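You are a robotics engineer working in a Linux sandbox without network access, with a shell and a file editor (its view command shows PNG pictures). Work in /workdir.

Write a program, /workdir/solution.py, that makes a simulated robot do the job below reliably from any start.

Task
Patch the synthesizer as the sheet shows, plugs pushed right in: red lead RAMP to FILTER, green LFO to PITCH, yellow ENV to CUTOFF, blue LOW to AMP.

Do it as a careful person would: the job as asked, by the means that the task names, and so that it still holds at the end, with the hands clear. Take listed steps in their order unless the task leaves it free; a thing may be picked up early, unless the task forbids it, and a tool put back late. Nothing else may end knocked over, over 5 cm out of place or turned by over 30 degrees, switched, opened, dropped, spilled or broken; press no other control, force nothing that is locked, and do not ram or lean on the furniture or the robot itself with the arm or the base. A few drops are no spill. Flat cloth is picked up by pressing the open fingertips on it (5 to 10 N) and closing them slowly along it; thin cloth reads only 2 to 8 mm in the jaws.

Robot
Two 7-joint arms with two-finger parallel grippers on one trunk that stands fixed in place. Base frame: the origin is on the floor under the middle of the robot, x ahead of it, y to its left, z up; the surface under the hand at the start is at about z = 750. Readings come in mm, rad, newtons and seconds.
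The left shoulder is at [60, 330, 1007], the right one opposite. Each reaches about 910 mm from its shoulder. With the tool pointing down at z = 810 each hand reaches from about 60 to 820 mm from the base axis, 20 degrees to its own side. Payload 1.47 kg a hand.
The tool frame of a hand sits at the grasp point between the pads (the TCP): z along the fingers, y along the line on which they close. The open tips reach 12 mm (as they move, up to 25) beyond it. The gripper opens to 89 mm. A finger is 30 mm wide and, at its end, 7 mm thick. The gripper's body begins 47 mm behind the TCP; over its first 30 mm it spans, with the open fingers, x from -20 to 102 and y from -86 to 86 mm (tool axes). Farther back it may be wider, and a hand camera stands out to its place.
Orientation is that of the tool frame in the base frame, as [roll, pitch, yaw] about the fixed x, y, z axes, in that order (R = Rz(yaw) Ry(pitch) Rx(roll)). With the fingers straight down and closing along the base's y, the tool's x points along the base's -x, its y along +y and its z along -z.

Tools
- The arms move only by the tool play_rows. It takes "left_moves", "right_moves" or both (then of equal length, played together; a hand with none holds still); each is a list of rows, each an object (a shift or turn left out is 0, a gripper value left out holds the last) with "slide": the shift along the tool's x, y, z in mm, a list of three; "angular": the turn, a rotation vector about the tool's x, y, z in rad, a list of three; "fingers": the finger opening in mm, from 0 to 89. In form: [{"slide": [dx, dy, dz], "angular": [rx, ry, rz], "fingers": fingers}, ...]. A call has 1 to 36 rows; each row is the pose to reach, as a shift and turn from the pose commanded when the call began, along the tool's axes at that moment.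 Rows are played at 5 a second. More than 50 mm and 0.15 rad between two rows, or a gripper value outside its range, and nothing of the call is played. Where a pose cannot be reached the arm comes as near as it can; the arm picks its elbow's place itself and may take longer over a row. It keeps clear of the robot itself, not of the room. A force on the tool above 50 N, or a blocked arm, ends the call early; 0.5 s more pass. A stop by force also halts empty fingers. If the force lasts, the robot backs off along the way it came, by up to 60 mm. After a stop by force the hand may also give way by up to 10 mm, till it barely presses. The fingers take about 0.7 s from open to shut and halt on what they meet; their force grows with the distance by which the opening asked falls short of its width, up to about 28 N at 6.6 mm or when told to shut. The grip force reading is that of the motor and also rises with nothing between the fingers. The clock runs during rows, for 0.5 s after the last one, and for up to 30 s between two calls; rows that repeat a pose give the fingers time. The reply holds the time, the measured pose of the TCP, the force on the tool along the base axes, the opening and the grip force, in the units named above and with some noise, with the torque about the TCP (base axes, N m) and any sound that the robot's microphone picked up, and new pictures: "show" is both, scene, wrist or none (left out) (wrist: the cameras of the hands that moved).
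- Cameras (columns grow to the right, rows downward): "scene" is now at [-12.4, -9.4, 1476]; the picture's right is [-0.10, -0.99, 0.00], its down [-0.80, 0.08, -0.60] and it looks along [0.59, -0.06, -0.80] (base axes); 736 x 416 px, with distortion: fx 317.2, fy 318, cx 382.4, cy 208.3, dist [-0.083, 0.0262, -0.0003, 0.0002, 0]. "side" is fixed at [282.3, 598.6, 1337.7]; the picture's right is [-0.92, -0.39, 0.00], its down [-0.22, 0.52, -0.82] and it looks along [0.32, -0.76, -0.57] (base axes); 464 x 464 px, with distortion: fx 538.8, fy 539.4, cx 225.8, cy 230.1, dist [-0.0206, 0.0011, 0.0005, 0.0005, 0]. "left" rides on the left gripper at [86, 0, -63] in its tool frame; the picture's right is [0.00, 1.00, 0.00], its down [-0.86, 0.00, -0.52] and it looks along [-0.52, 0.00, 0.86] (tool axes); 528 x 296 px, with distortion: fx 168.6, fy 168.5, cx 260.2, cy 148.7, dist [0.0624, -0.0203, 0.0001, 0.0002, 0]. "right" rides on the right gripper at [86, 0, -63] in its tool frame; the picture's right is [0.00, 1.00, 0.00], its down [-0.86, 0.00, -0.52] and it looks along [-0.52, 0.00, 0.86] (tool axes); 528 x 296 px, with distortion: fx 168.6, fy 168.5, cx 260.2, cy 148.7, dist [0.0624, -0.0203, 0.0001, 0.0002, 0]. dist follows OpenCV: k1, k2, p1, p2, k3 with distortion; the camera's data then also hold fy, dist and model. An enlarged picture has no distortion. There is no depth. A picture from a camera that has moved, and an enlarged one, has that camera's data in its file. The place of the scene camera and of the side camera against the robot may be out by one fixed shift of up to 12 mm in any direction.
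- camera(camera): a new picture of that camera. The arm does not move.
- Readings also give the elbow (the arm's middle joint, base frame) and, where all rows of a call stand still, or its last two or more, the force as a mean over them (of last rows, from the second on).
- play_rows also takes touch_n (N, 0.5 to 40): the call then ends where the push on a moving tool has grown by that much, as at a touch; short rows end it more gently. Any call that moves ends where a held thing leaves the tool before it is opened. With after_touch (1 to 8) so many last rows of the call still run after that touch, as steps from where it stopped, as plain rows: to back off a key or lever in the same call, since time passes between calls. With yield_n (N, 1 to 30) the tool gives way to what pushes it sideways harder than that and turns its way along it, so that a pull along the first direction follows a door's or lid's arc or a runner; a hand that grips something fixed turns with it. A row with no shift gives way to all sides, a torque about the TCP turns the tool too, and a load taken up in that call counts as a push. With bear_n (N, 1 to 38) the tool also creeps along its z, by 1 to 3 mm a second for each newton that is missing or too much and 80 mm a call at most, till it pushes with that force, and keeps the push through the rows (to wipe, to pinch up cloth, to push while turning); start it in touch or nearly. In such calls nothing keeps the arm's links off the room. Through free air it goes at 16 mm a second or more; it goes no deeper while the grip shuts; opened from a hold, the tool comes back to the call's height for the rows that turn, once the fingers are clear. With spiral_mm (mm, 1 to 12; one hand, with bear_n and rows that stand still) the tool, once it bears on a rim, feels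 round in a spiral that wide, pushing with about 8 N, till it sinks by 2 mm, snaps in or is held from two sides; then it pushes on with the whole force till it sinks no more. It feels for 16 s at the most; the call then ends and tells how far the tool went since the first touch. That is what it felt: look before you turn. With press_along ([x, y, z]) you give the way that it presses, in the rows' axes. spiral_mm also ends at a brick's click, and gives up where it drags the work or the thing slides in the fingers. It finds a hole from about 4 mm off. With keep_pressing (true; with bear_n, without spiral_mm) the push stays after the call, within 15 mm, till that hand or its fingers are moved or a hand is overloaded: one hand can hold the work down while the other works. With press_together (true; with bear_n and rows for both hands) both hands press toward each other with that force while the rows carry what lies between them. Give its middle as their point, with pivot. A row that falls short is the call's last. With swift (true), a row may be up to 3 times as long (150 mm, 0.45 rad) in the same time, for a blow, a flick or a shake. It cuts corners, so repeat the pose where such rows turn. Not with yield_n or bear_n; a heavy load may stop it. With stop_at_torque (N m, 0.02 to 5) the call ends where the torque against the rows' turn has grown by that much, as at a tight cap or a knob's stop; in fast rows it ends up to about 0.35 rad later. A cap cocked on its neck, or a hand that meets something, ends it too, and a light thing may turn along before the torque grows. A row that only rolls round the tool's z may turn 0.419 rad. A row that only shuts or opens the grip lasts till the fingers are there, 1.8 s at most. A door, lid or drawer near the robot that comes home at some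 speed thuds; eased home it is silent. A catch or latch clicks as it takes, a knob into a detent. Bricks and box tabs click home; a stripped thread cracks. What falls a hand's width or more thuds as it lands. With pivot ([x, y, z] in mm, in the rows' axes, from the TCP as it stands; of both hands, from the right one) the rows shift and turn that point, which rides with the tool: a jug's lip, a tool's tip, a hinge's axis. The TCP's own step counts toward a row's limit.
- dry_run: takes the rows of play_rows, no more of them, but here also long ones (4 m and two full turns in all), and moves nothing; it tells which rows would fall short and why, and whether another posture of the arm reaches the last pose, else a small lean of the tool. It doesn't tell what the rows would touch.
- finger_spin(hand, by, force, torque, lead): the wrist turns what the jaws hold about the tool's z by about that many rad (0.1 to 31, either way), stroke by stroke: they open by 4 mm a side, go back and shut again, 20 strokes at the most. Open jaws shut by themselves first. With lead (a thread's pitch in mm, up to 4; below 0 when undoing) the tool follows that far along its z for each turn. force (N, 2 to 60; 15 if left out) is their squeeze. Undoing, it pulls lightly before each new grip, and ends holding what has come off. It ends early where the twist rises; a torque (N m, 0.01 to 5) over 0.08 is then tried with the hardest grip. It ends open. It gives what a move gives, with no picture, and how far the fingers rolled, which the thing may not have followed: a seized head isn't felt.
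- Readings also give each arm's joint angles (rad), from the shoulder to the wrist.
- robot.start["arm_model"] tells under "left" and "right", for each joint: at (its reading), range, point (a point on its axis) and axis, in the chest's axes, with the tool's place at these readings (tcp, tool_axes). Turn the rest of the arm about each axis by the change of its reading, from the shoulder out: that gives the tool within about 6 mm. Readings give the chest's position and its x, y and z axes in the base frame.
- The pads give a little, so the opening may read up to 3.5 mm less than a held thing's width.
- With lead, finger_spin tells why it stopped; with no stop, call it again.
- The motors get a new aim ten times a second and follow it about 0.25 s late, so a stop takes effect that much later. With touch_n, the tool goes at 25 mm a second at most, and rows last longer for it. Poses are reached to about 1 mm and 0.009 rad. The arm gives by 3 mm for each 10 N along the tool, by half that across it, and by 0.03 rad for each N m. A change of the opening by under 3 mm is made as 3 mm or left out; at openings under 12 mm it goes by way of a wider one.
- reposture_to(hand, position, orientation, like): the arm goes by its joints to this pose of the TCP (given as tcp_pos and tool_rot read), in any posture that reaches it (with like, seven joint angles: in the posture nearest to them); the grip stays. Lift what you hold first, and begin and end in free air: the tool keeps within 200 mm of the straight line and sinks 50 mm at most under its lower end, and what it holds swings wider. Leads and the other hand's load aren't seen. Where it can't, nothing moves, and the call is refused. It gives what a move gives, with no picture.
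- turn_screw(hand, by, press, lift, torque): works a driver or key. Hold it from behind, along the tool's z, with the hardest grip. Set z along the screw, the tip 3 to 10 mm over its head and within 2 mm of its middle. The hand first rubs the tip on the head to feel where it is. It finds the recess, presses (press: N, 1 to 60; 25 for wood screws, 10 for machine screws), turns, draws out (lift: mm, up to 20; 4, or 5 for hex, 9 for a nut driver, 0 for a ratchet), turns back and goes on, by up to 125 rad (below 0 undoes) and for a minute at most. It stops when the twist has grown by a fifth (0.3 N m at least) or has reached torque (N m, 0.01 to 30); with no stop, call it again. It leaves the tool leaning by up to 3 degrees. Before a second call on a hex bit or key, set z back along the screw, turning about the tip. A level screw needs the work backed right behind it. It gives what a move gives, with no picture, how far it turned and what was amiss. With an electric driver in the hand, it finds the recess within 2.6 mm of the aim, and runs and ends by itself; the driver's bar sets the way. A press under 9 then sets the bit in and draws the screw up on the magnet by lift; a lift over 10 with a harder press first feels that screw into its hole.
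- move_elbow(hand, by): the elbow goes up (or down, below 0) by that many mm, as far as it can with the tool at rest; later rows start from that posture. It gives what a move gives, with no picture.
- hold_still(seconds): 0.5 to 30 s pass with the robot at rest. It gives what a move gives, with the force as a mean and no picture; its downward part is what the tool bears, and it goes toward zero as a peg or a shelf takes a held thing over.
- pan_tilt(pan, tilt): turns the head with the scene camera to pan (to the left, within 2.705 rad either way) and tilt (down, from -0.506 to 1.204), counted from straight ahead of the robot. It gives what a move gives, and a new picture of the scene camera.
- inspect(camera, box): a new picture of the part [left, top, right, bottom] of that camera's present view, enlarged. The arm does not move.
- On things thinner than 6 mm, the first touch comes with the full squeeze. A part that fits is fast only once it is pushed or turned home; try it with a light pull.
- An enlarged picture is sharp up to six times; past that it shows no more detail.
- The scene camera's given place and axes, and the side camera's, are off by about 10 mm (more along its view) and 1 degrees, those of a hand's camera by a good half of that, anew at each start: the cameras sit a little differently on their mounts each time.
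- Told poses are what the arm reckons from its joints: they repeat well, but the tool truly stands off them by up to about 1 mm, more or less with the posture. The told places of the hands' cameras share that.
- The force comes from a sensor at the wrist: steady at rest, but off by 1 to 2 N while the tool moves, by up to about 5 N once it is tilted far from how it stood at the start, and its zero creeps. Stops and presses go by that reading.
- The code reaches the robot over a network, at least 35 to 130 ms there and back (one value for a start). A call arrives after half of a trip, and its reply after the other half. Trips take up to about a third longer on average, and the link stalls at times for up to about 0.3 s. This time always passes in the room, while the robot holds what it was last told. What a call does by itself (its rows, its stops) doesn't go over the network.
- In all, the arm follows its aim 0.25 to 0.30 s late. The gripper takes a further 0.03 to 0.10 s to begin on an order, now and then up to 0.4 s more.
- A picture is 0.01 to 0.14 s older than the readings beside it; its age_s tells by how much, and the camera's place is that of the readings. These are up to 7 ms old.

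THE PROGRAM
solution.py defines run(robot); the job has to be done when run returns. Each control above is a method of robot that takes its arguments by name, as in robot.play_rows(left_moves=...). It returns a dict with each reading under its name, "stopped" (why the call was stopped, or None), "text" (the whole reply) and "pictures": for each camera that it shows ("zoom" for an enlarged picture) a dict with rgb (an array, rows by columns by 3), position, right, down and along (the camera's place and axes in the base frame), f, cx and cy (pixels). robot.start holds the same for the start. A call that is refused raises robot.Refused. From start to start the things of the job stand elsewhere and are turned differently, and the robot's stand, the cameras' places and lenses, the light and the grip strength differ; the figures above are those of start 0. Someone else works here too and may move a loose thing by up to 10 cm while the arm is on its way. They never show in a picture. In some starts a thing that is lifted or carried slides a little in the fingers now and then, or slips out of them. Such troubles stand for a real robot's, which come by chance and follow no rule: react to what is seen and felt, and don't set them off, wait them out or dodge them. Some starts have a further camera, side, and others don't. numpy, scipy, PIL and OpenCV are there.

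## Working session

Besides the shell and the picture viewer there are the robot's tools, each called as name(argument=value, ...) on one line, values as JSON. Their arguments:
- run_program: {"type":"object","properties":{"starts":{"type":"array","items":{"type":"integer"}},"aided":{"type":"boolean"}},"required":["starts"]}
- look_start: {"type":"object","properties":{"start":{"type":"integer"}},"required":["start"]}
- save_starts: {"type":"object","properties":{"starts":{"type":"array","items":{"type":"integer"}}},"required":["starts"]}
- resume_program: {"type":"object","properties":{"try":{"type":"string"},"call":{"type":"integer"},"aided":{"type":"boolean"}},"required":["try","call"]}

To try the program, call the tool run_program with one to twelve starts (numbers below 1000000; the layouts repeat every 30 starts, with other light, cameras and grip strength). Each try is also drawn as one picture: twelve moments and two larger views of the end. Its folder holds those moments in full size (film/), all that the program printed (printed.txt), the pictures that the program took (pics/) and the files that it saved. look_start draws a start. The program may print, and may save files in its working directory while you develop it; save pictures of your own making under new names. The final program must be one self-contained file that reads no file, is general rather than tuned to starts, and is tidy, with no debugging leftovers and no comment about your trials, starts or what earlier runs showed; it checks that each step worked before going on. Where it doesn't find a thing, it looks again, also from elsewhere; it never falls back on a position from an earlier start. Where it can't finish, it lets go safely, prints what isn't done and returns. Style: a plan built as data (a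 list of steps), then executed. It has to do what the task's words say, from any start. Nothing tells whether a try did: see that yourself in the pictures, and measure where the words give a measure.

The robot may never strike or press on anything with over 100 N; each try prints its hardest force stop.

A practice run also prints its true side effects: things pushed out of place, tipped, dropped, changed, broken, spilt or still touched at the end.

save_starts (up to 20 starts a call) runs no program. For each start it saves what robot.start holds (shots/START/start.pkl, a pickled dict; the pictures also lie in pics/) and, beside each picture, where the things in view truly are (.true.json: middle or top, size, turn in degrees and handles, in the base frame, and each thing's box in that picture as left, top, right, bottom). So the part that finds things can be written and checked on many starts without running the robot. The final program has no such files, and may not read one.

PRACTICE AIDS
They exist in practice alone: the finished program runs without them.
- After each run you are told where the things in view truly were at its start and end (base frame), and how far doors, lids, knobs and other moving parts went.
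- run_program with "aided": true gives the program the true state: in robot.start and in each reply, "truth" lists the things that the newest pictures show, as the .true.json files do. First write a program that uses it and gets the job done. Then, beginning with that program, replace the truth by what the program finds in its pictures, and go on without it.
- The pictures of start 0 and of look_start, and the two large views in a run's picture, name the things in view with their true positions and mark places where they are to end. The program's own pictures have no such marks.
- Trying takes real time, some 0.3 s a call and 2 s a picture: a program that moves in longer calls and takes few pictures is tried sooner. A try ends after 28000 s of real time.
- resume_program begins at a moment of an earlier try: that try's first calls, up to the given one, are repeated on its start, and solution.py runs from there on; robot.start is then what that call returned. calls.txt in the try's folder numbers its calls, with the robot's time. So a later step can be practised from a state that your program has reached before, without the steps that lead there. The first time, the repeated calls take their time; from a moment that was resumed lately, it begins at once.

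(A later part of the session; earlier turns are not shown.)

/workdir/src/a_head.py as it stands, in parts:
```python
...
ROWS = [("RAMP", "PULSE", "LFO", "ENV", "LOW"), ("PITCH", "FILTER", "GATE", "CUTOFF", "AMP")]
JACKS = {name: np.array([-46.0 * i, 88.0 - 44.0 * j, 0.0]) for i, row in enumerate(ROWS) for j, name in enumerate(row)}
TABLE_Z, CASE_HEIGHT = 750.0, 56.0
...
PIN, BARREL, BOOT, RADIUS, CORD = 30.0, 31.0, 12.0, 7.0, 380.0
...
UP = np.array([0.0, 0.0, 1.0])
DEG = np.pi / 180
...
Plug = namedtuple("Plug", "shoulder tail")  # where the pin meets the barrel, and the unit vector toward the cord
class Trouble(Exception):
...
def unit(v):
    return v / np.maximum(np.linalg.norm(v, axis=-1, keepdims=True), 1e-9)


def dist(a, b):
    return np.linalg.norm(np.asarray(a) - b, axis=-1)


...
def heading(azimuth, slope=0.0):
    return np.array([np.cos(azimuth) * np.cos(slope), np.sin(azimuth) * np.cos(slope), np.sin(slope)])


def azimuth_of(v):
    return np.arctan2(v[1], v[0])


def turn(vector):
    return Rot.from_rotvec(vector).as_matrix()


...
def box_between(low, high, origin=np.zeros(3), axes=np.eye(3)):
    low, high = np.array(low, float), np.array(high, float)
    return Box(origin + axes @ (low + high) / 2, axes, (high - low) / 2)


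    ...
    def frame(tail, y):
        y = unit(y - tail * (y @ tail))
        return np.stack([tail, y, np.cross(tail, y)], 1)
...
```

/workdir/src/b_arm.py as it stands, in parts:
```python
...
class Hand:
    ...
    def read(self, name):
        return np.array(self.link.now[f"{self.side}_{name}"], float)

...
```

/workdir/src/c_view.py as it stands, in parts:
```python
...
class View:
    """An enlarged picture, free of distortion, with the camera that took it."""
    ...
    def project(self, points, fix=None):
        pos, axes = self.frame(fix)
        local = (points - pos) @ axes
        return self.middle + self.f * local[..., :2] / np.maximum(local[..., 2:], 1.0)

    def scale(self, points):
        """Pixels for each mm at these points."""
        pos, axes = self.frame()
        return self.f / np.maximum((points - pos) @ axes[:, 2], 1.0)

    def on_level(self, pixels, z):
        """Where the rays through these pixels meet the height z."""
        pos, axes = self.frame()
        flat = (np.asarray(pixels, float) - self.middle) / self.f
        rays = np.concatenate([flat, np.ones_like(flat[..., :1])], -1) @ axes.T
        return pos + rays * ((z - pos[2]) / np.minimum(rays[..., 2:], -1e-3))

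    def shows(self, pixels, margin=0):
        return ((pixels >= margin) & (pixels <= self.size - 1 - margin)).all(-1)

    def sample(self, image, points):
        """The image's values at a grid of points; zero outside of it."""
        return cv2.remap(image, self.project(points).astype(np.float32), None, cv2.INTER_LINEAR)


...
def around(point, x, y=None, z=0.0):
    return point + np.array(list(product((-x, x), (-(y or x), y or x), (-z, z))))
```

View /workdir/tmp/m.png

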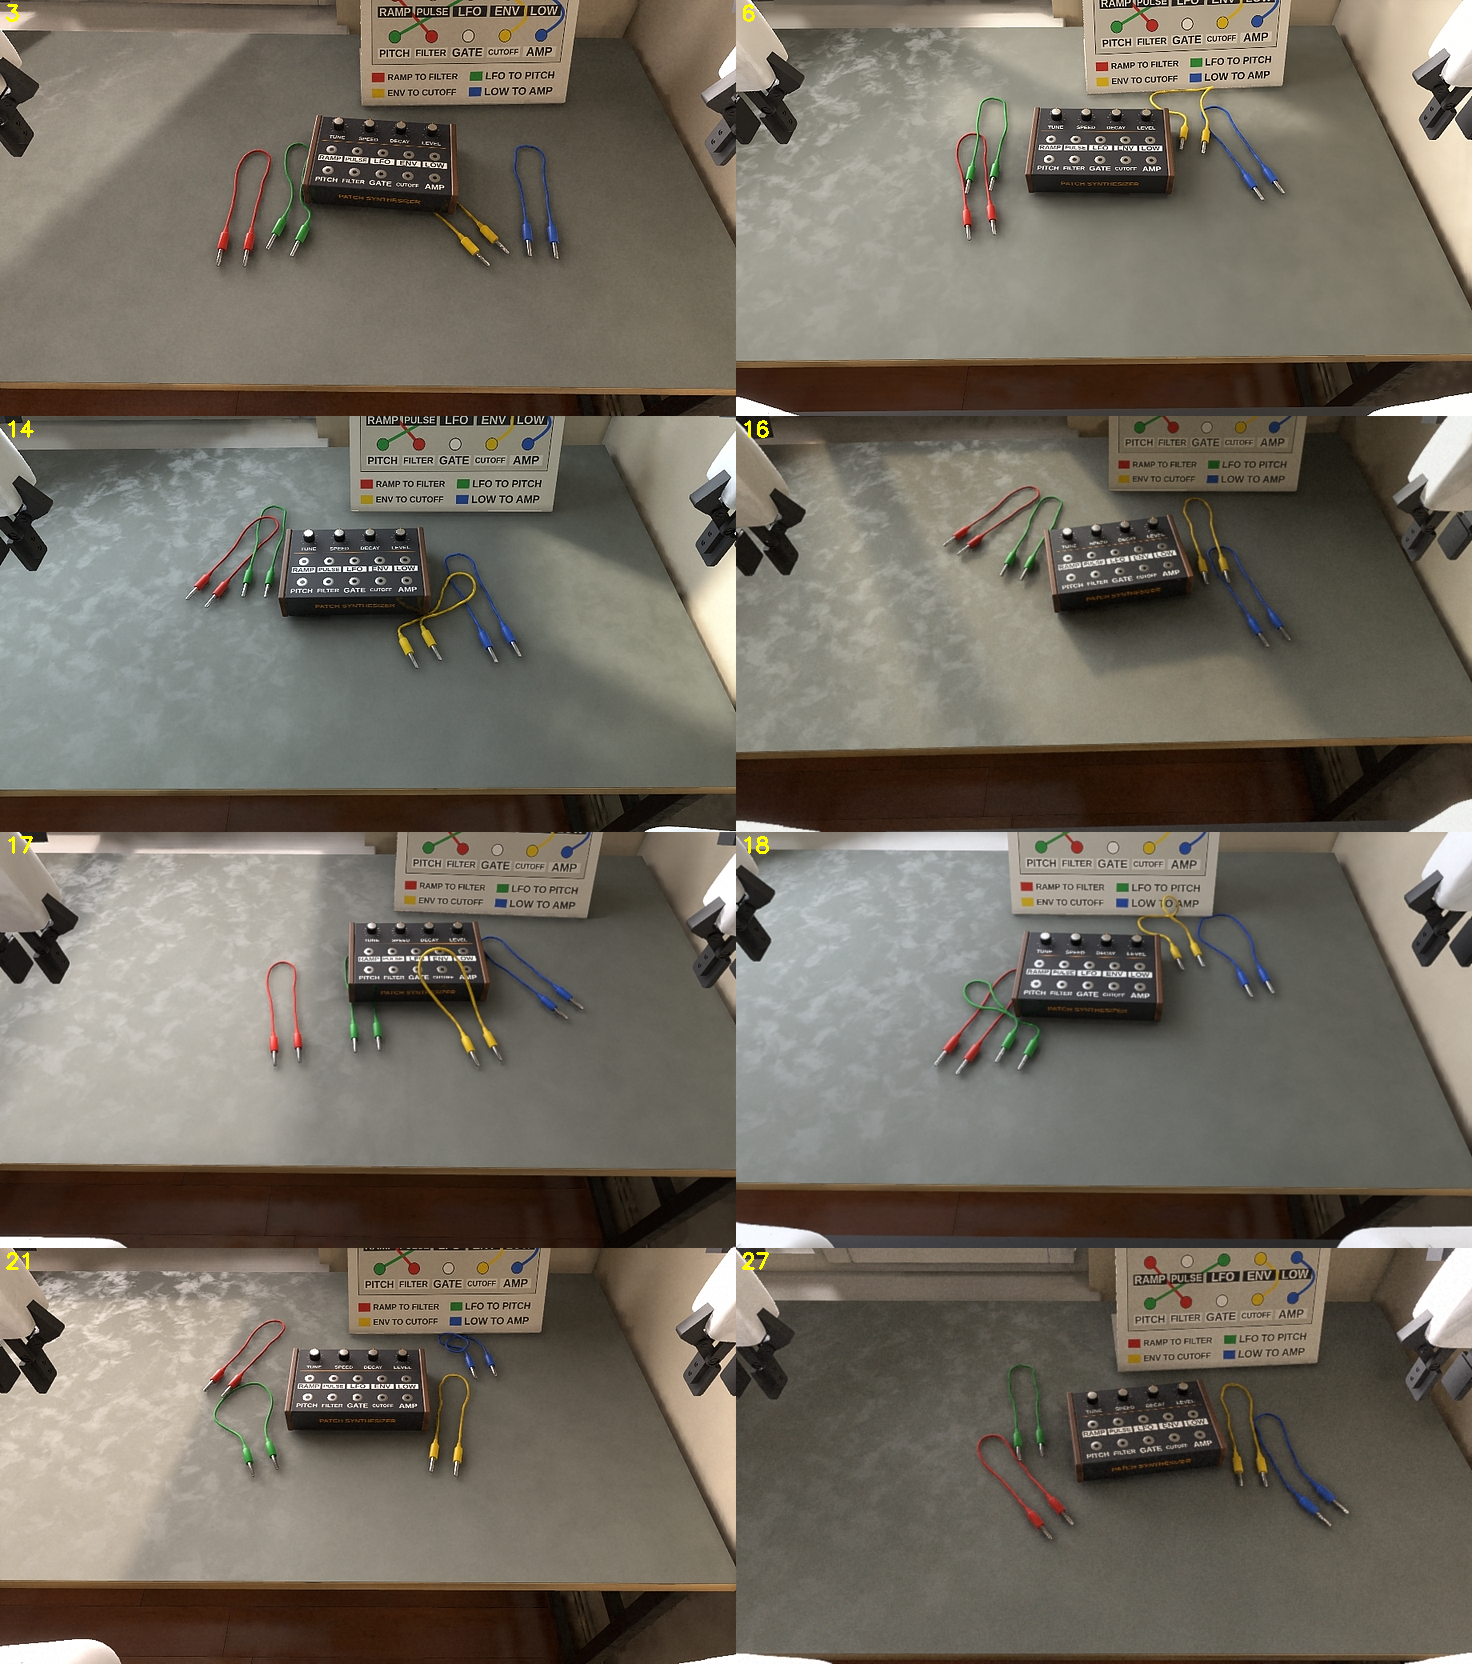

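```bash
cd /workdir/src; cat > d_panel.py <<'E'

# ---------------------------------------------------------------- finding the synthesizer

def panel_grid(x0, x1, y0, y1, step):
    x, y = np.meshgrid(np.arange(x0, x1 + step / 2, step), np.arange(y0, y1 + step / 2, step), indexing="ij")
    return np.stack([x, y, np.zeros_like(x)], -1)


def blurred(image, sigma):
    return cv2.GaussianBlur(image, (0, 0), max(float(sigma), 0.3))


def peak(scores):
    """The highest score and its place, to a fraction of a cell; None for the place if it lies on the border."""
    i, j = np.unravel_index(scores.argmax(), scores.shape)
    if not (0 < i < scores.shape[0] - 1 and 0 < j < scores.shape[1] - 1):
        return scores[i, j], None
    lines = scores[i - 1:i + 2, j], scores[i, j - 1:j + 2]
    return scores[i, j], np.array([i, j]) + [(a - c) / min(2 * (a - 2 * b + c), -1e-9) for a, b, c in lines]


class Panel:
    """Where the synthesizer stands: pose is (x, y, yaw) and z the height of its panel."""

    STEP, FACE = 0.5, (-80.0, 26.0, -118.0, 118.0)
    GRID = panel_grid(*FACE, STEP)

    def __init__(self):
        self.pose, self.z = None, TABLE_Z + CASE_HEIGHT
        x, y = self.GRID[..., 0], self.GRID[..., 1]
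        face = np.zeros(x.shape, np.float32)
        for jack in JACKS.values():
            ring = np.hypot(x - jack[0], y - jack[1])
            face[(ring > 3.7) & (ring < 9)] = 0.6
            face[(abs(x + 19.5) < 6.5) & (abs(y - jack[1]) < 20.5)] = 0.8
            face[(abs(x + 66) < 4) & (abs(y - jack[1]) < 17)] = 0.4
        self.face = blurred(face, 1.5)
        self.marks = [(jack, np.array([11.5, 11.5])) for jack in JACKS.values()]

    @property
    def yaw(self):
        return self.pose[2]

    @property
    def table(self):
        return self.z - CASE_HEIGHT

    def to_base(self, points, pose=None):
        x, y, yaw = self.pose if pose is None else pose
        return np.asarray(points, float) @ turn(UP * yaw).T + [x, y, self.z]

    def to_panel(self, points):
        return (points - self.to_base(np.zeros(3))) @ turn(UP * self.yaw)

    def box(self, low, high):
        return box_between(low, high, self.to_base(np.zeros(3)), turn(UP * self.yaw))

    def outline(self, margin=0.0):
        return self.to_base(around(np.array([-25.0, 0.0, 0.0]), 65 + margin, 130 + margin))

    def shades(self, view, place, blur):
        """The view's brightness, smoothed over blur mm; strong colours count as dark."""
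        return blurred(np.sqrt(view.rgb.min(2).astype(np.float32) + 4), blur * view.scale(place))

    def search(self, view, guess, reach, swing):
        """The pose, within reach and swing of the guess, at which the view looks most like the panel."""
        step, (x0, x1, y0, y1) = 2.0, self.FACE
        image = self.shades(view, self.to_base(np.zeros(3), guess), 1.2)
        pattern = blurred(self.face, 2.4)[::4, ::4]
        pattern = pattern - blurred(pattern, 5)
        grid, best = panel_grid(x0 - reach, x1 + reach, y0 - reach, y1 + reach, step), (0.0, None)
        for yaw in guess[2] + np.linspace(-swing, swing, 2 * int(swing / (2 * DEG)) + 1):
            pose = (*guess[:2], yaw)
            flat = view.sample(image, self.to_base(grid, pose))
            flat = flat - blurred(flat, 5)
            flat = flat / (np.sqrt(blurred(flat ** 2, 8)) + 0.3)
            score, cell = peak(cv2.matchTemplate(flat, pattern, cv2.TM_CCORR) / np.abs(pattern).sum())
            if cell is not None and score > best[0]:
                best = score, np.array([*self.to_base([*(cell * step - reach), 0], pose)[:2], yaw])
        return best

    def match(self, view, pose, slack=5.0):
        """The marks of the panel that the view shows near their places for this pose, and their pixels."""
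        image = self.shades(view, self.to_base(np.zeros(3), pose), 0.4)
        points, pixels = [], []
        for mark, half in self.marks:
            (i, j), (di, dj) = ((mark[:2] - self.FACE[::2]) / self.STEP).astype(int), (half / self.STEP).astype(int)
            x, y = half + slack
            grid = self.to_base(panel_grid(-x, x, -y, y, self.STEP) + mark, pose)
            if not view.shows(view.project(grid[[0, 0, -1, -1], [0, -1, 0, -1]])).all():
                continue
            pattern = self.face[i - di:i + di + 1, j - dj:j + dj + 1]
            score, cell = peak(cv2.matchTemplate(view.sample(image, grid), pattern, cv2.TM_CCOEFF_NORMED))
            if cell is not None and score > 0.68:
                points.append(mark)
                pixels.append(view.project(self.to_base(mark + [*(cell * self.STEP - slack), 0], pose)))
        return np.array(points), np.array(pixels)

    def sight(self, view, guess, reach=130.0, swing=30 * DEG):
        """The panel in one view: its pose, the marks seen and their pixels; None if it is not there."""
        _, pose = self.search(view, guess, reach, swing)
        for slack in (7.0, 3.0):
            if pose is None:
                return None
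            points, pixels = self.match(view, pose, slack)
            if len(points) < 4:
                return None
            seen = view.on_level(pixels, self.z)
            pose = least_squares(lambda p: (self.to_base(points, p) - seen)[:, :2].ravel(), pose,
                                 loss="cauchy", x_scale=[1, 1, 0.01]).x
        good = dist(self.to_base(points, pose), seen) < 4
        if good.sum() < 4 or np.ptp(points[good, 1]) < 40:
            return None
        return pose, points[good], pixels[good]

    def calibrate(self, sightings):
        """Fit the cameras' mountings and the panel's place to several views; give the misfit left."""
        cameras = list(dict.fromkeys(view.camera for view, _, _ in sightings))
        doubt = np.concatenate([camera.doubt for camera in cameras])

        def misfit(x):
            fixes = dict(zip(cameras, (x[4:] * doubt).reshape(-1, 6)))
            errors = []
            for view, points, pixels in sightings:
                places = self.to_base(points, x[:3]) + UP * x[3]
                errors.append((view.project(places, fixes[view.camera]) - pixels) / view.scale(places)[:, None])
            return np.concatenate(errors).ravel()

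        start = np.concatenate([self.pose, [0.0], np.concatenate([camera.fix for camera in cameras]) / doubt])
        x = least_squares(lambda x: np.concatenate([misfit(x) / 0.6, x[3:4] / 1.5, x[4:]]), start,
                          loss="soft_l1", f_scale=2.0, x_scale="jac").x
        error = float(np.percentile(np.abs(misfit(x)), 95))
        if error < 1.5:
            self.pose, self.z = x[:3], self.z + x[3]
            for camera, fix in zip(cameras, (x[4:] * doubt).reshape(-1, 6)):
                camera.fix = fix
        return error

    def learn(self, sightings):
        """Take the panel's real look, lettering included, from the calibrated views."""
        faces = []
        for view, _, _ in sightings:
            grid = self.to_base(self.GRID)
            face = view.sample(self.shades(view, grid[0, 0], 0.4), grid)
            shown = view.shows(view.project(grid))
            faces.append(np.where(shown, (face - face[shown].mean()) / face[shown].std(), np.nan))
        self.face = np.nan_to_num(np.nanmedian(faces, 0)).astype(np.float32)
        self.marks += [(np.array([x, JACKS[name][1], 0.0]), np.array([9.0, 18.0]))
                       for x in (-19.5, -66.0) for name in ROWS[0]]

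E
cat > ../dev/lib.py <<'E'
import sys,json,glob,pickle,cv2,numpy as np,time
np.set_printoptions(precision=2,suppress=True,linewidth=200)
def build(parts):
    g={}; exec(compile(''.join(open('/workdir/src/'+p).read() for p in parts),'sol','exec'),g); return g
class Cam:
    def __init__(s,name): s.name=name; s.fix=np.zeros(6); s.doubt=np.repeat([4.0,0.007] if name!='scene' else [8.,.012],3)
def load(f):
    d=json.load(open(f[:-4]+'.json')); d['rgb']=cv2.imread(f)[...,::-1].copy(); return d
E
cd ..; cat > tmp/t.py <<'E'
import sys; sys.path.insert(0,'/workdir/dev')
from lib import *
globals().update(build(['a_head.py','b_arm.py','c_view.py','d_panel.py']))
for n in [3,6,11,14,16,17,18,20,21,27]:
    v=View(Cam('scene'),load(glob.glob(f'runs/009_start{n}/pics/*zoom.png')[0])); P=Panel(); t=time.time()
    print(n,P.search(v,np.array([580,0,0.]),330,40*DEG),end=' ')
    r=P.sight(v,np.array([580,0,0.]),330,40*DEG); print(r and (r[0]*[1,1,57.3],len(r[1])),round(time.time()-t,2))
ims=[]
for f,c in (('002','scene'),('006','right')):
    v=View(Cam(c),load(f'runs/003_start0/pics/{f}_zoom.png')); P=Panel(); r=P.sight(v,np.array([580,0,0.]),330,40*DEG); print(r[0],len(r[1]))
    H,_=cv2.findHomography(r[1][:,:2],r[2]); g=panel_grid(-95,95,-140,140,.4)
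    px=cv2.perspectiveTransform(g[...,:2],H).astype(np.float32); im=cv2.remap(v.rgb,px,None,cv2.INTER_CUBIC)
    for x in range(-80,81,20): im[int((x+95)/.4),::4]=(0,255,0)
    for y in range(-120,121,20): im[::4,int((y+140)/.4)]=(0,255,0)
    ims.append(im[::-1,::-1,::-1])
cv2.imwrite('tmp/m.png',np.hstack(ims))
E
python3 tmp/t.py
```

```text
3 (np.float32(0.5371543), array([603.54, -25.63,  -0.1 ])) None 1.4
6 (np.float32(0.5982658), array([634.62,   8.99,   0.  ])) (array([636.05,   8.99,  -0.85]), 6) 1.28
11 (np.float32(0.74576217), array([654.26, -28.31,  -0.07])) (array([653.05, -27.63,  -3.9 ]), 9) 1.44
14 (np.float32(0.5501485), array([621.93,  25.73,   0.03])) (array([620.27,  26.2 ,   1.05]), 4) 1.19
16 (np.float32(0.7365178), array([643.16, -20.44,   0.17])) (array([643.18, -20.22,   9.61]), 10) 1.25
17 (np.float32(0.6651782), array([690.8, -89.4,   0. ])) (array([690.53, -88.27,  -0.19]), 6) 1.17
18 (np.float32(0.54819435), array([651.59,  29.42,  -0.03])) None 1.23
20 (np.float32(0.7953356), array([525.91, -37.42,   0.  ])) (array([525.61, -37.53,  -0.6 ]), 10) 1.33
21 (np.float32(0.7473773), array([658.23,  20.29,   0.  ])) (array([658.27,  20.46,  -0.28]), 10) 1.24
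27 (np.float32(0.808097), array([560.59, -67.42,   0.14])) (array([560.53, -67.54,   7.52]), 10) 1.23
[518.33 -80.88  -0.  ] 10
[523.84 -95.32   0.  ] 10
```

View /workdir/tmp/m.png

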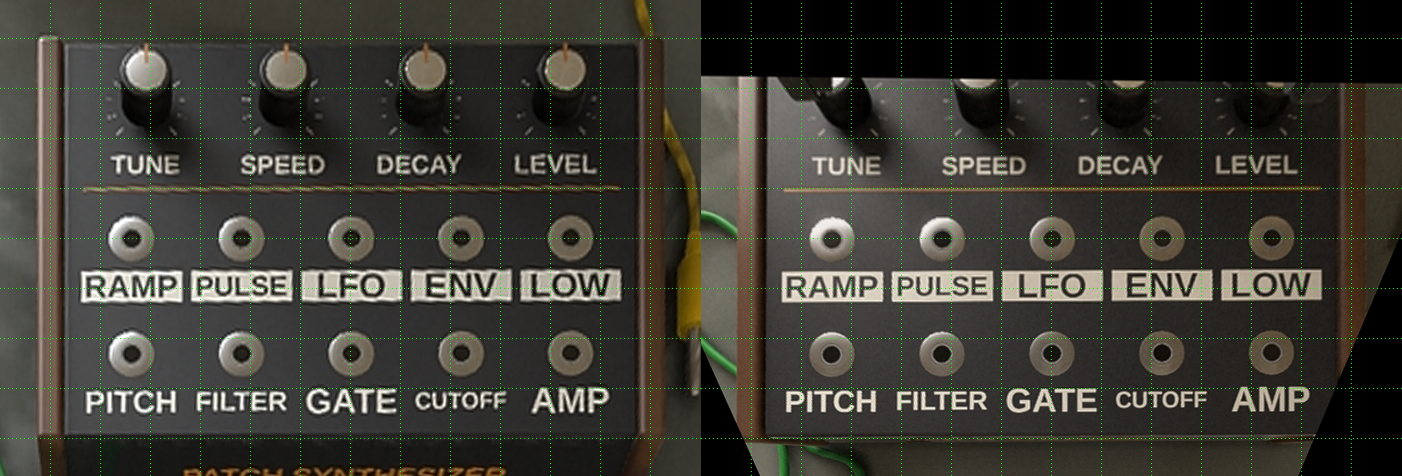

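```bash
cd /workdir; cat > tmp/t.py <<'E'
import sys; sys.path.insert(0,'/workdir/dev')
from lib import *
import matplotlib; matplotlib.use('Agg')
import matplotlib.pyplot as plt
fig,ax=plt.subplots(3,1,figsize=(15,11))
for a,fs in zip(ax,(glob.glob('runs/009_*/pics/*zoom.png'),glob.glob('shots/*/pics/000_left.png'),glob.glob('shots/*/pics/000_right.png'))):
    H=np.zeros((100,180))
    for f in fs:
        im=cv2.GaussianBlur(cv2.imread(f).astype(np.float32),(0,0),.7); hsv=cv2.cvtColor(im,cv2.COLOR_BGR2HSV)
        s=hsv[...,1]*hsv[...,2]/(hsv[...,2]+8); h=(hsv[...,0]+40)%360-40
        H+=np.histogram2d(s.ravel(),h.ravel(),bins=[100,180],range=[[0,1],[-40,260]])[0]
    a.imshow(np.log(H+1),origin='lower',extent=[-40,260,0,1],aspect='auto',cmap='turbo'); a.set_xticks(range(-40,261,10))
plt.tight_layout(); plt.savefig('tmp/m.png',dpi=90)
E
python3 tmp/t.py || echo nompl
```

```text
nomplTraceback (most recent call last):
  File "/workdir/tmp/t.py", line 3, in <module>
    import matplotlib; matplotlib.use('Agg')
    ^^^^^^^^^^^^^^^^^
ModuleNotFoundError: No module named 'matplotlib'
```

View /workdir/tmp/m.png

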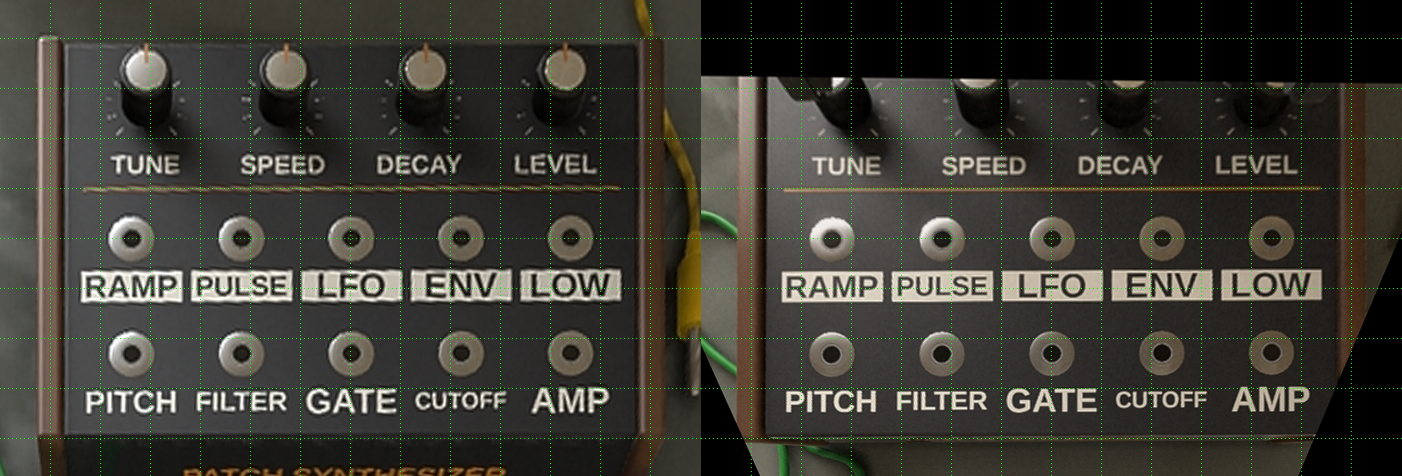

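```bash
cd /workdir; cat > tmp/t.py <<'E'
import sys; sys.path.insert(0,'/workdir/dev')
from lib import *
out=[]
for fs in (glob.glob('runs/009_*/pics/*zoom.png'),glob.glob('shots/*/pics/000_left.png')+glob.glob('shots/*/pics/000_right.png')):
    H=np.zeros((100,300))
    for f in fs:
        im=cv2.GaussianBlur(cv2.imread(f).astype(np.float32),(0,0),.7); hsv=cv2.cvtColor(im,cv2.COLOR_BGR2HSV)
        s=hsv[...,1]*hsv[...,2]/(hsv[...,2]+8); h=(hsv[...,0]+40)%360-40
        H+=np.histogram2d(s.ravel(),h.ravel(),bins=[100,300],range=[[0,1],[-40,260]])[0]
    im=cv2.applyColorMap(np.clip(np.log(H+1)*30,0,255).astype(np.uint8)[::-1],cv2.COLORMAP_TURBO); im=cv2.resize(im,None,fx=4,fy=3,interpolation=0)
    for h in range(-40,260,20): im[::4,(h+40)*4]=255; cv2.putText(im,str(h),((h+40)*4+2,12),0,.4,(255,255,255))
    for s in range(1,10): im[300-30*s,::4]=255; cv2.putText(im,'.%d'%s,(2,298-30*s),0,.4,(255,255,255))
    out.append(im)
cv2.imwrite('tmp/m.png',np.vstack(out))
E
python3 tmp/t.py
```

```text
(no output)
```

View /workdir/tmp/m.png

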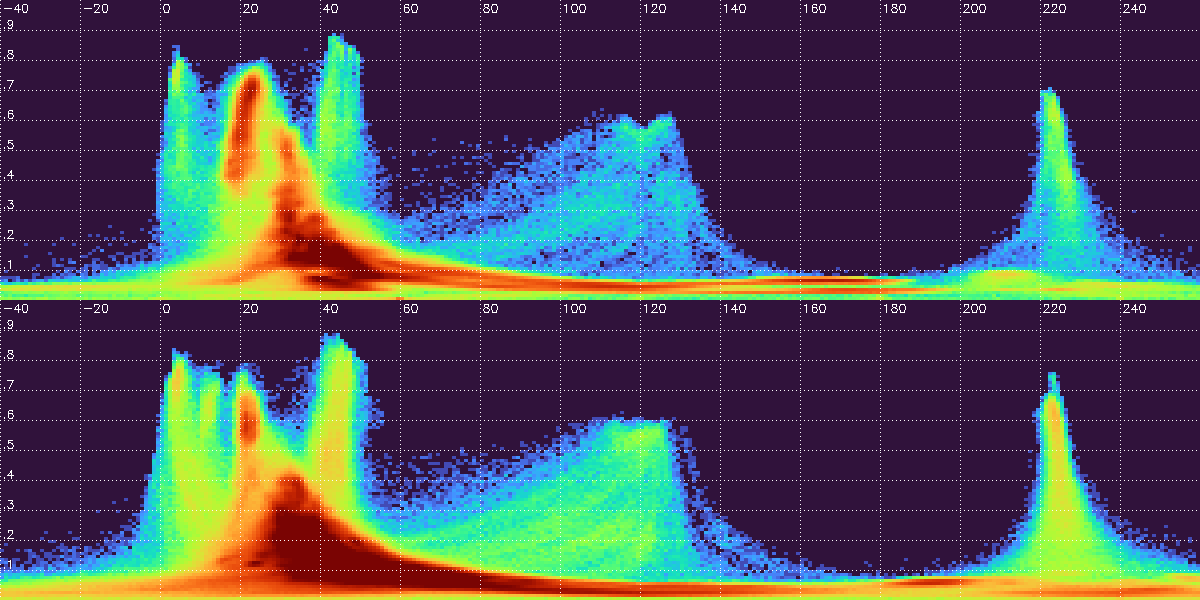

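```bash
cd /workdir/src; cat > e_plugs.py <<'E'

# ---------------------------------------------------------------- finding plugs

# Hue, its tolerance (both in degrees) and the least saturation of each lead's colour.
COLOURS = {"red": (-4, 16, 0.42), "green": (120, 40, 0.33), "yellow": (48.5, 11.5, 0.5), "blue": (222, 25, 0.32)}


def colour_mask(view, colour):
    hue, tolerance, least = COLOURS[colour]
    h, s, v = cv2.split(cv2.cvtColor(blurred(view.rgb.astype(np.float32), 0.7), cv2.COLOR_RGB2HSV))
    return ((np.abs((h - hue + 180) % 360 - 180) < tolerance) & (s * v / (v + 8) > least)).astype(np.uint8)


class Silhouette:
    """What a view shows of one colour, as the signed distance to its edge in pixels; below zero inside."""

    def __init__(self, view, colour, near):
        self.view, mask = view, colour_mask(view, colour)
        _, labels, stats, _ = cv2.connectedComponentsWithStats(1 - mask, connectivity=4)
        mask[(stats[:, cv2.CC_STAT_AREA] < 70 * view.scale(near) ** 2)[labels]] = 1
        inside, outside = (cv2.distanceTransform(m, cv2.DIST_L2, cv2.DIST_MASK_PRECISE) for m in (mask, 1 - mask))
        self.edge = blurred(np.minimum(outside - inside + mask - 0.5, 500), 0.8)

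    def depth(self, points):
        """How far, in mm, the points appear outside of the colour."""
        pixels = self.view.project(points)
        edge = map_coordinates(self.edge, [pixels[..., 1], pixels[..., 0]], order=1, mode="nearest")
        return np.where(self.view.shows(pixels), edge / self.view.scale(points), 10.0)

    def bearings(self, plug):
        """Unit vectors across the plug: sideways as seen from the camera, and toward the cord in the picture."""
        ray = unit(plug.shoulder + plug.tail * BARREL / 2 - self.view.frame()[0])
        side = unit(np.cross(plug.tail, ray))
        return side, np.cross(side, plug.tail) * -np.sign(plug.tail @ ray + 1e-9)

    def misfit(self, plug):
        """How far the plug's outline lies from the colour's edge, point by point."""
        side, back = self.bearings(plug)
        along, radius, angle = OUTLINE.T[:, :, None]
        return self.depth(plug.shoulder + along * plug.tail + radius * (np.cos(angle) * side + np.sin(angle) * back))

    def likeness(self, plug):
        """From 0 to 1: is the colour where the plug's barrel and boot would be, and not beside them?"""
        side, _ = self.bearings(plug)
        along, across, weight = PROBES.T
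        inside = np.clip(0.5 - self.depth(plug.shoulder + along[:, None] * plug.tail + across[:, None] * side), 0, 1)
        return float(inside @ weight)


def plug_outline():
    """Points of a plug's outline, as distance from the shoulder, radius and angle round the axis."""
    flanks = [(a, RADIUS, 0) for a in np.linspace(3, BARREL - 3, 6)]
    boot = [(BARREL + 4, 4.0, 0), (BARREL + 8, 3.3, 0)]
    rims = [(0, RADIUS, -a * DEG) for a in (25, 40, 50, 58)] + [(BARREL, RADIUS, a * DEG) for a in (15, 30)]
    half = np.array(flanks + boot + rims)
    return np.vstack([half, half * [1, 1, -1] + [0, 0, np.pi]])


def plug_probes():
    """Points in and beside a plug, as distance from the shoulder, distance aside and weight."""
    groups = [(0.8, product(np.linspace(2, BARREL - 2, 6), (-4.5, 0, 4.5))),
              (0.2, product(BARREL + np.array([3, 6, 9, 13]), (0,))),
              (-0.5, product(np.linspace(2, BARREL - 2, 6), (-10, 10))),
              (-0.3, product((-8, -12, -16), (-2, 0, 2))),
              (-0.3, product(BARREL + np.array([8, 12]), (-7, 7)))]
    groups = [(weight, list(points)) for weight, points in groups]
    return np.array([(*point, weight / len(points)) for weight, points in groups for point in points])


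OUTLINE, PROBES = plug_outline(), plug_probes()


def fit_plug(silhouettes, guess, doubts):
    """The plug that fits the silhouettes best, and the misfit of most of its outline.

    doubts(plug) gives the departures from what is expected, each in units of its uncertainty.
    """
    side = unit(np.cross(guess.tail, UP if abs(guess.tail[2]) < 0.9 else [1.0, 0.0, 0.0]))
    other = np.cross(guess.tail, side)

    def plug_at(x):
        tail = unit(guess.tail + (x[3] * side + x[4] * other) / 25)
        return Plug(guess.shoulder + x[:3] + (guess.tail - tail) * BARREL / 2, tail)

    def errors(x, soft):
        plug = plug_at(x)
        misfit = np.concatenate([s.misfit(plug) for s in silhouettes])
        return np.concatenate([np.sign(misfit) * soft * np.sqrt(np.log1p((misfit / soft) ** 2)) / 0.8, doubts(plug)])

    x = np.zeros(5)
    for soft in (4.0, 0.8):
        x = least_squares(lambda v: errors(v - 100, soft), x + 100, diff_step=5e-4, max_nfev=25, xtol=1e-5).x - 100
    plug = plug_at(x)
    return plug, max(float(np.percentile(np.abs(s.misfit(plug)), 70)) for s in silhouettes)


def middle(plug):
    return plug.shoulder + plug.tail * BARREL / 2


def lying_at(z, height=2.0, slope=0.15):
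    return lambda plug: [(middle(plug)[2] - z) / height, plug.tail[2] / slope]


def spot_plugs(silhouette, level):
    """Plugs in one view, taken to lie at the height level(pixel), which is None where none can be."""
    view, edge = silhouette.view, silhouette.edge
    rows, columns = np.nonzero((edge <= cv2.erode(edge, np.ones((5, 5)))) & (edge < -1.5))
    order = np.argsort(edge[rows, columns])
    tried, found = [], []
    for pixel in np.stack([columns, rows], 1)[order][:400]:
        z = level(pixel)
        if z is None:
            continue
        place = view.on_level(pixel, z)
        if not 3.8 < -edge[pixel[1], pixel[0]] / view.scale(place) < 16 or any(dist(place, p) < 13 for p in tried):
            continue
        tried.append(place)
        tails = [heading(a * DEG) for a in range(0, 360, 15)]
        guess = max((Plug(place - tail * a, tail) for tail in tails for a in (7, 12, 16, 20, 25)),
                    key=silhouette.likeness)
        plug, _ = fit_plug([silhouette], guess, lying_at(z))
        found.append((silhouette.likeness(plug), plug))
    plugs = []
    for likeness, plug in sorted(found, key=lambda item: -item[0]):
        if likeness > 0.55 and all(dist(middle(plug), middle(other)) > 13 for _, other in plugs):
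            plugs.append((likeness, plug))
    return plugs

E
cd ..; cat >> dev/lib.py <<'E'
def draw(G,im,view,plug,col=(255,255,255),k=1):
    s=G['Silhouette'].__new__(G['Silhouette']); s.view=view
    side,back=s.bearings(plug); along,radius,angle=G['OUTLINE'].T[:,:,None]
    P=plug.shoulder+along*plug.tail+radius*(np.cos(angle)*side+np.sin(angle)*back)
    for p in view.project(np.vstack([P,plug.shoulder-30*plug.tail])): cv2.circle(im,tuple(int(round(c)) for c in ((p+.5)*k-.5)*8),6,col,-1,cv2.LINE_AA,3)
def tile(ims,cols,out='/workdir/tmp/m.png'):
    rows=[]
    for i in range(0,len(ims),cols):
        r=ims[i:i+cols];H=max(m.shape[0] for m in r)
        rows.append(np.hstack([np.pad(m,((0,H-m.shape[0]),(0,0),(0,0))) for m in r]))
    W=max(r.shape[1] for r in rows)
    cv2.imwrite(out,np.vstack([np.pad(r,((0,0),(0,W-r.shape[1]),(0,0))) for r in rows]))
E
cat > tmp/t.py <<'E'
import sys; sys.path.insert(0,'/workdir/dev')
from lib import *
G=build(['a_head.py','b_arm.py','c_view.py','d_panel.py','e_plugs.py']); globals().update(G)
for n in [3,6,11,14,16,17,18,20,21,27]:
    v=View(Cam('scene'),load(glob.glob(f'runs/009_start{n}/pics/*zoom.png')[0])); t=time.time()
    for c in COLOURS:
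        s=Silhouette(v,c,np.array([550,0,757.]))
        r=spot_plugs(s,lambda p:757)
        print(n,c,[(round(l,2),p.shoulder[:2].round().astype(int).tolist(),round(azimuth_of(p.tail)/DEG+90)) for l,p in r])
    print(time.time()-t)
E
python3 tmp/t.py
```

```text
3 red [(0.98, [433, 243], 92), (0.91, [431, 202], 87), (0.66, [1020, -158], 120), (0.58, [888, -13], -49)]
3 green [(0.96, [463, 154], 81), (0.95, [450, 113], 78), (0.61, [1020, -54], 40), (0.55, [870, -229], 43)]
3 yellow [(0.66, [428, -181], 127), (0.66, [448, -213], 127), (0.59, [835, -12], -50), (0.58, [1022, -320], 42), (0.58, [1198, -390], -84)]
3 blue [(1.0, [448, -313], 86), (1.0, [453, -270], 84), (0.75, [839, -239], 225)]
0.7686238288879395
6 red [(0.95, [493, 196], 104), (0.93, [480, 237], 104), (0.61, [1063, -123], 128)]
6 green [(0.8, [584, 248], 98), (0.73, [592, 204], 95), (0.58, [1056, -20], 48)]
6 yellow [(0.92, [689, -153], 73), (0.74, [849, 15], 51), (0.72, [681, -201], 84), (0.58, [1071, -282], 47)]
6 blue [(1.0, [578, -310], 107), (1.0, [563, -271], 108), (0.71, [884, -196], -66), (0.59, [1077, -369], 48)]
0.6874699592590332
11 red [(0.82, [623, 225], 108), (0.72, [611, 264], 110), (0.59, [1044, -124], 116)]
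11 green [(0.7, [892, -195], 45), (0.6, [700, 132], 98), (0.6, [703, 174], 96), (0.59, [1044, -25], 58)]
11 yellow [(0.95, [580, -212], 85), (0.83, [582, -181], 88), (0.67, [847, 15], 56), (0.58, [1039, -281], 44)]
11 blue [(1.0, [601, -273], 104), (1.0, [616, -313], 109), (0.71, [840, -187], 46)]
0.6702353954315186
14 red [(0.99, [582, 278], 76), (0.93, [599, 315], 79), (0.6, [1049, -130], 117)]
14 green [(0.98, [613, 228], 91), (0.93, [610, 186], 92), (0.67, [1052, -26], 48)]
14 yellow [(1.0, [457, -70], 112), (1.0, [473, -110], 114), (0.72, [513, -89], 62), (0.58, [1051, -293], 43), (0.56, [842, 11], 53)]
14 blue [(1.0, [479, -249], 109), (1.0, [469, -208], 110), (0.62, [1055, -381], 39)]
0.7168407440185547
16 red [(0.95, [730, 297], 74), (0.86, [705, 263], 79), (0.81, [988, -54], 236)]
16 green [(0.77, [659, 182], 87), (0.66, [647, 142], 92), (0.63, [1123, -80], 47), (0.57, [986, -268], 216)]
16 yellow [(0.87, [648, -230], 89), (0.81, [645, -187], 86), (0.74, [934, -54], 227), (0.62, [1123, -335], 39)]
16 blue [(1.0, [497, -270], 106), (1.0, [511, -309], 107), (0.71, [913, -240], 51)]
0.6434569358825684
17 red [(0.97, [502, 124], 98), (0.93, [494, 165], 100), (0.65, [953, -87], 43), (0.63, [1099, -240], 112)]
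17 green [(0.96, [528, -16], 93), (0.95, [523, 26], 91), (0.71, [961, -318], 223), (0.63, [1104, -139], 48)]
17 yellow [(1.0, [506, -218], 104), (1.0, [496, -178], 106), (0.82, [649, -192], -83), (0.75, [920, -85], -58), (0.7, [619, -123], -62), (0.7, [631, -194], -82), (0.62, [654, -107], -71), (0.59, [1090, -397], 43)]
17 blue [(1.0, [591, -345], 125), (1.0, [615, -379], 125), (0.77, [905, -304], 223)]
0.8515429496765137
18 red [(0.99, [475, 230], 77), (0.96, [493, 268], 80)]
18 green [(1.0, [486, 129], 76), (0.97, [502, 169], 79), (0.81, [964, -52], 231), (0.59, [1103, 162], 65)]
18 yellow [(1.0, [737, -192], 103), (0.98, [727, -150], 103), (0.73, [888, 176], 66), (0.56, [1100, -106], 53)]
18 blue [(1.0, [654, -275], 106), (0.99, [661, -318], 104), (0.69, [886, -48], 123), (0.55, [1100, -196], 51)]
0.6613180637359619
20 red [(1.0, [571, 239], 72), (1.0, [592, 275], 70), (0.7, [1130, 2], -32), (0.64, [944, -89], 111)]
20 green [(0.99, [460, 170], 91), (0.97, [457, 129], 88), (0.68, [1107, -205], 186), (0.57, [952, 5], 55)]
20 yellow [(1.0, [527, -227], 88), (0.9, [528, -187], 91), (0.67, [1106, -271], -32), (0.62, [794, 28], 234), (0.57, [929, -239], 46)]
20 blue [(1.0, [371, -232], 68), (1.0, [387, -195], 67), (0.64, [1105, -370], -69), (0.63, [779, -156], -67), (0.62, [921, -321], 46)]
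0.8863155841827393
21 red [(0.89, [699, 304], 83), (0.7, [687, 267], 79), (0.62, [1078, -117], 114), (0.56, [925, 19], 53)]
21 green [(0.93, [517, 170], 109), (0.92, [502, 208], 111), (0.65, [1082, -17], 34)]
21 yellow [(0.88, [509, -153], 73), (0.84, [517, -113], 76), (0.64, [874, 19], 43), (0.58, [1085, -272], 35)]
21 blue [(1.0, [744, -209], 95), (0.98, [748, -250], 92), (0.8, [876, -184], 45), (0.68, [796, -172], -4), (0.58, [1082, -359], 51)]
0.7068674564361572
27 red [(1.0, [379, 104], 130), (1.0, [405, 71], 129), (0.61, [1129, -108], -60), (0.59, [944, -190], 104), (0.56, [804, -70], 124)]
27 green [(0.98, [539, 156], 97), (0.93, [546, 115], 99), (0.8, [817, -261], 43), (0.62, [1137, -313], 218), (0.61, [943, -96], 50)]
27 yellow [(0.86, [485, -236], 99), (0.81, [486, -270], 83), (0.69, [756, -69], 130), (0.67, [1142, -385], -32), (0.64, [1055, -418], 70), (0.61, [958, -348], 45)]
27 blue [(1.0, [403, -344], 125), (1.0, [425, -377], 121), (0.71, [771, -253], 45)]
0.9127218723297119
```

```bash
cd /workdir; cat > tmp/t.py <<'E'
import sys; sys.path.insert(0,'/workdir/dev')
from lib import *
G=build(['a_head.py','b_arm.py','c_view.py','d_panel.py','e_plugs.py']); globals().update(G)
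ims=[]
for n,c in [(16,'red'),(3,'yellow'),(11,'green'),(20,'red'),(6,'green'),(27,'yellow'),(21,'red'),(14,'blue')]:
    v=View(Cam('scene'),load(glob.glob(f'runs/009_start{n}/pics/*zoom.png')[0])); t=time.time()
    s=Silhouette(v,c,np.array([550,0,757.]))
    r=[p for l,p in spot_plugs(s,lambda p:757) if p.shoulder[0]<740][:2]
    k=5; im=cv2.resize(v.rgb[...,::-1],None,fx=k,fy=k,interpolation=cv2.INTER_CUBIC)
    e=cv2.resize(s.edge,None,fx=k,fy=k); im[abs(e)<.1]=(255,0,255)
    for p in r: draw(G,im,v,p,k=k)
    x,y=(v.project(middle(r[0]))/2+v.project(middle(r[1]))/2).astype(int)*k; ims.append(im[y-150:y+150,x-170:x+170])
tile(ims,4)
E
python3 tmp/t.py
```

```text
(no output)
```

View /workdir/tmp/m.png

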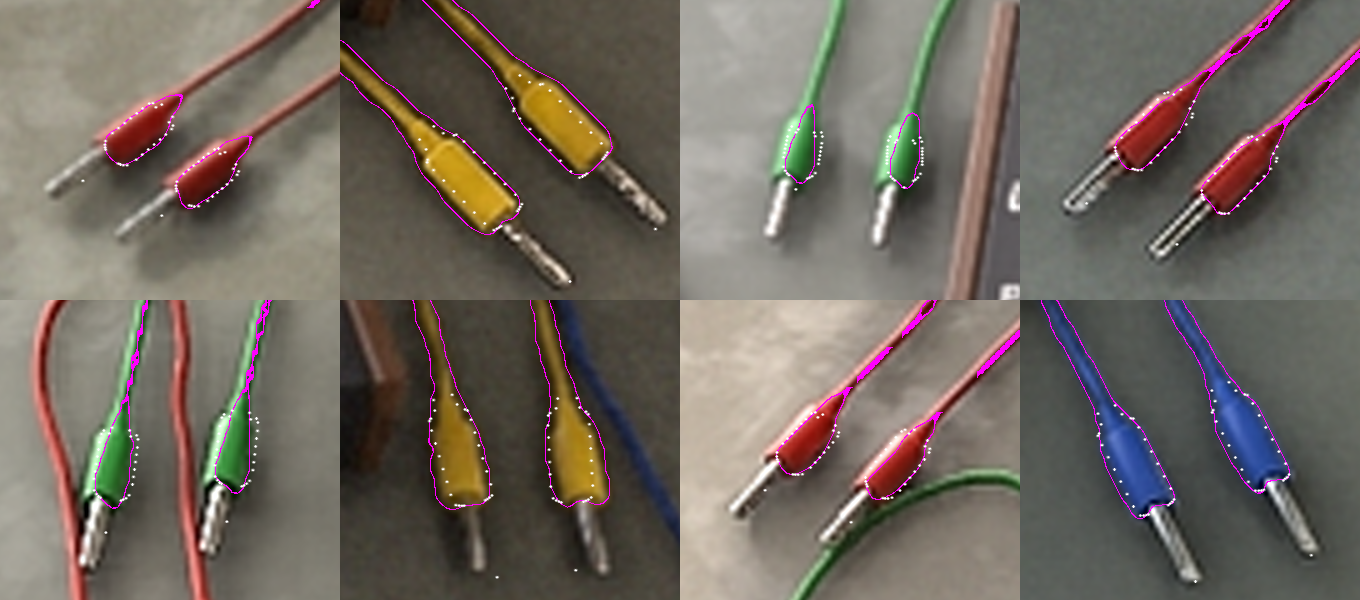

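```bash
cd /workdir; python3 - <<'E'
s=open('src/e_plugs.py').read()
a=s.index('# Hue, its'); b=s.index('class Silhouette')
s=s[:a]+'''# Hue and its tolerance, in degrees, and the saturation that marks the core of each lead's colour.
COLOURS = {"red": (-5, 15, 0.45), "green": (135, 45, 0.3), "yellow": (48, 13, 0.55), "blue": (220, 25, 0.35)}


def colour_mask(view, colour, scale):
    """Pixels of a colour: its saturated cores, grown over gloss and shade to where the chroma falls off."""
    hue, tolerance, core = COLOURS[colour]
    image = blurred(view.rgb.astype(np.float32), 0.7)
    grey = np.median(image[::4, ::4].reshape(-1, 3), 0) + 5
    h, s, v = cv2.split(cv2.cvtColor(image * np.clip(grey.mean() / grey, 0.85, 1.2), cv2.COLOR_RGB2HSV))
    chroma = s * v * (np.abs((h - hue + 180) % 360 - 180) < tolerance)

    def widest(values, mm):
        size = 2 * max(int(round(mm * scale)), 2) + 1
        return cv2.dilate(values, cv2.getStructuringElement(cv2.MORPH_ELLIPSE, (size, size)))

    near_core = widest((chroma > core * (v + 12)).astype(np.uint8), 6.0)
    return near_core & (chroma > 0.4 * widest(chroma, 2.5)) & (chroma > 0.3 * core * v + 6)


'''+s[b:]
s=s.replace("colour_mask(view, colour)\n        _","colour_mask(view, colour, view.scale(near))\n        _")
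open('src/e_plugs.py','w').write(s)
E
python3 tmp/t.py
```

```text
(no output)
```

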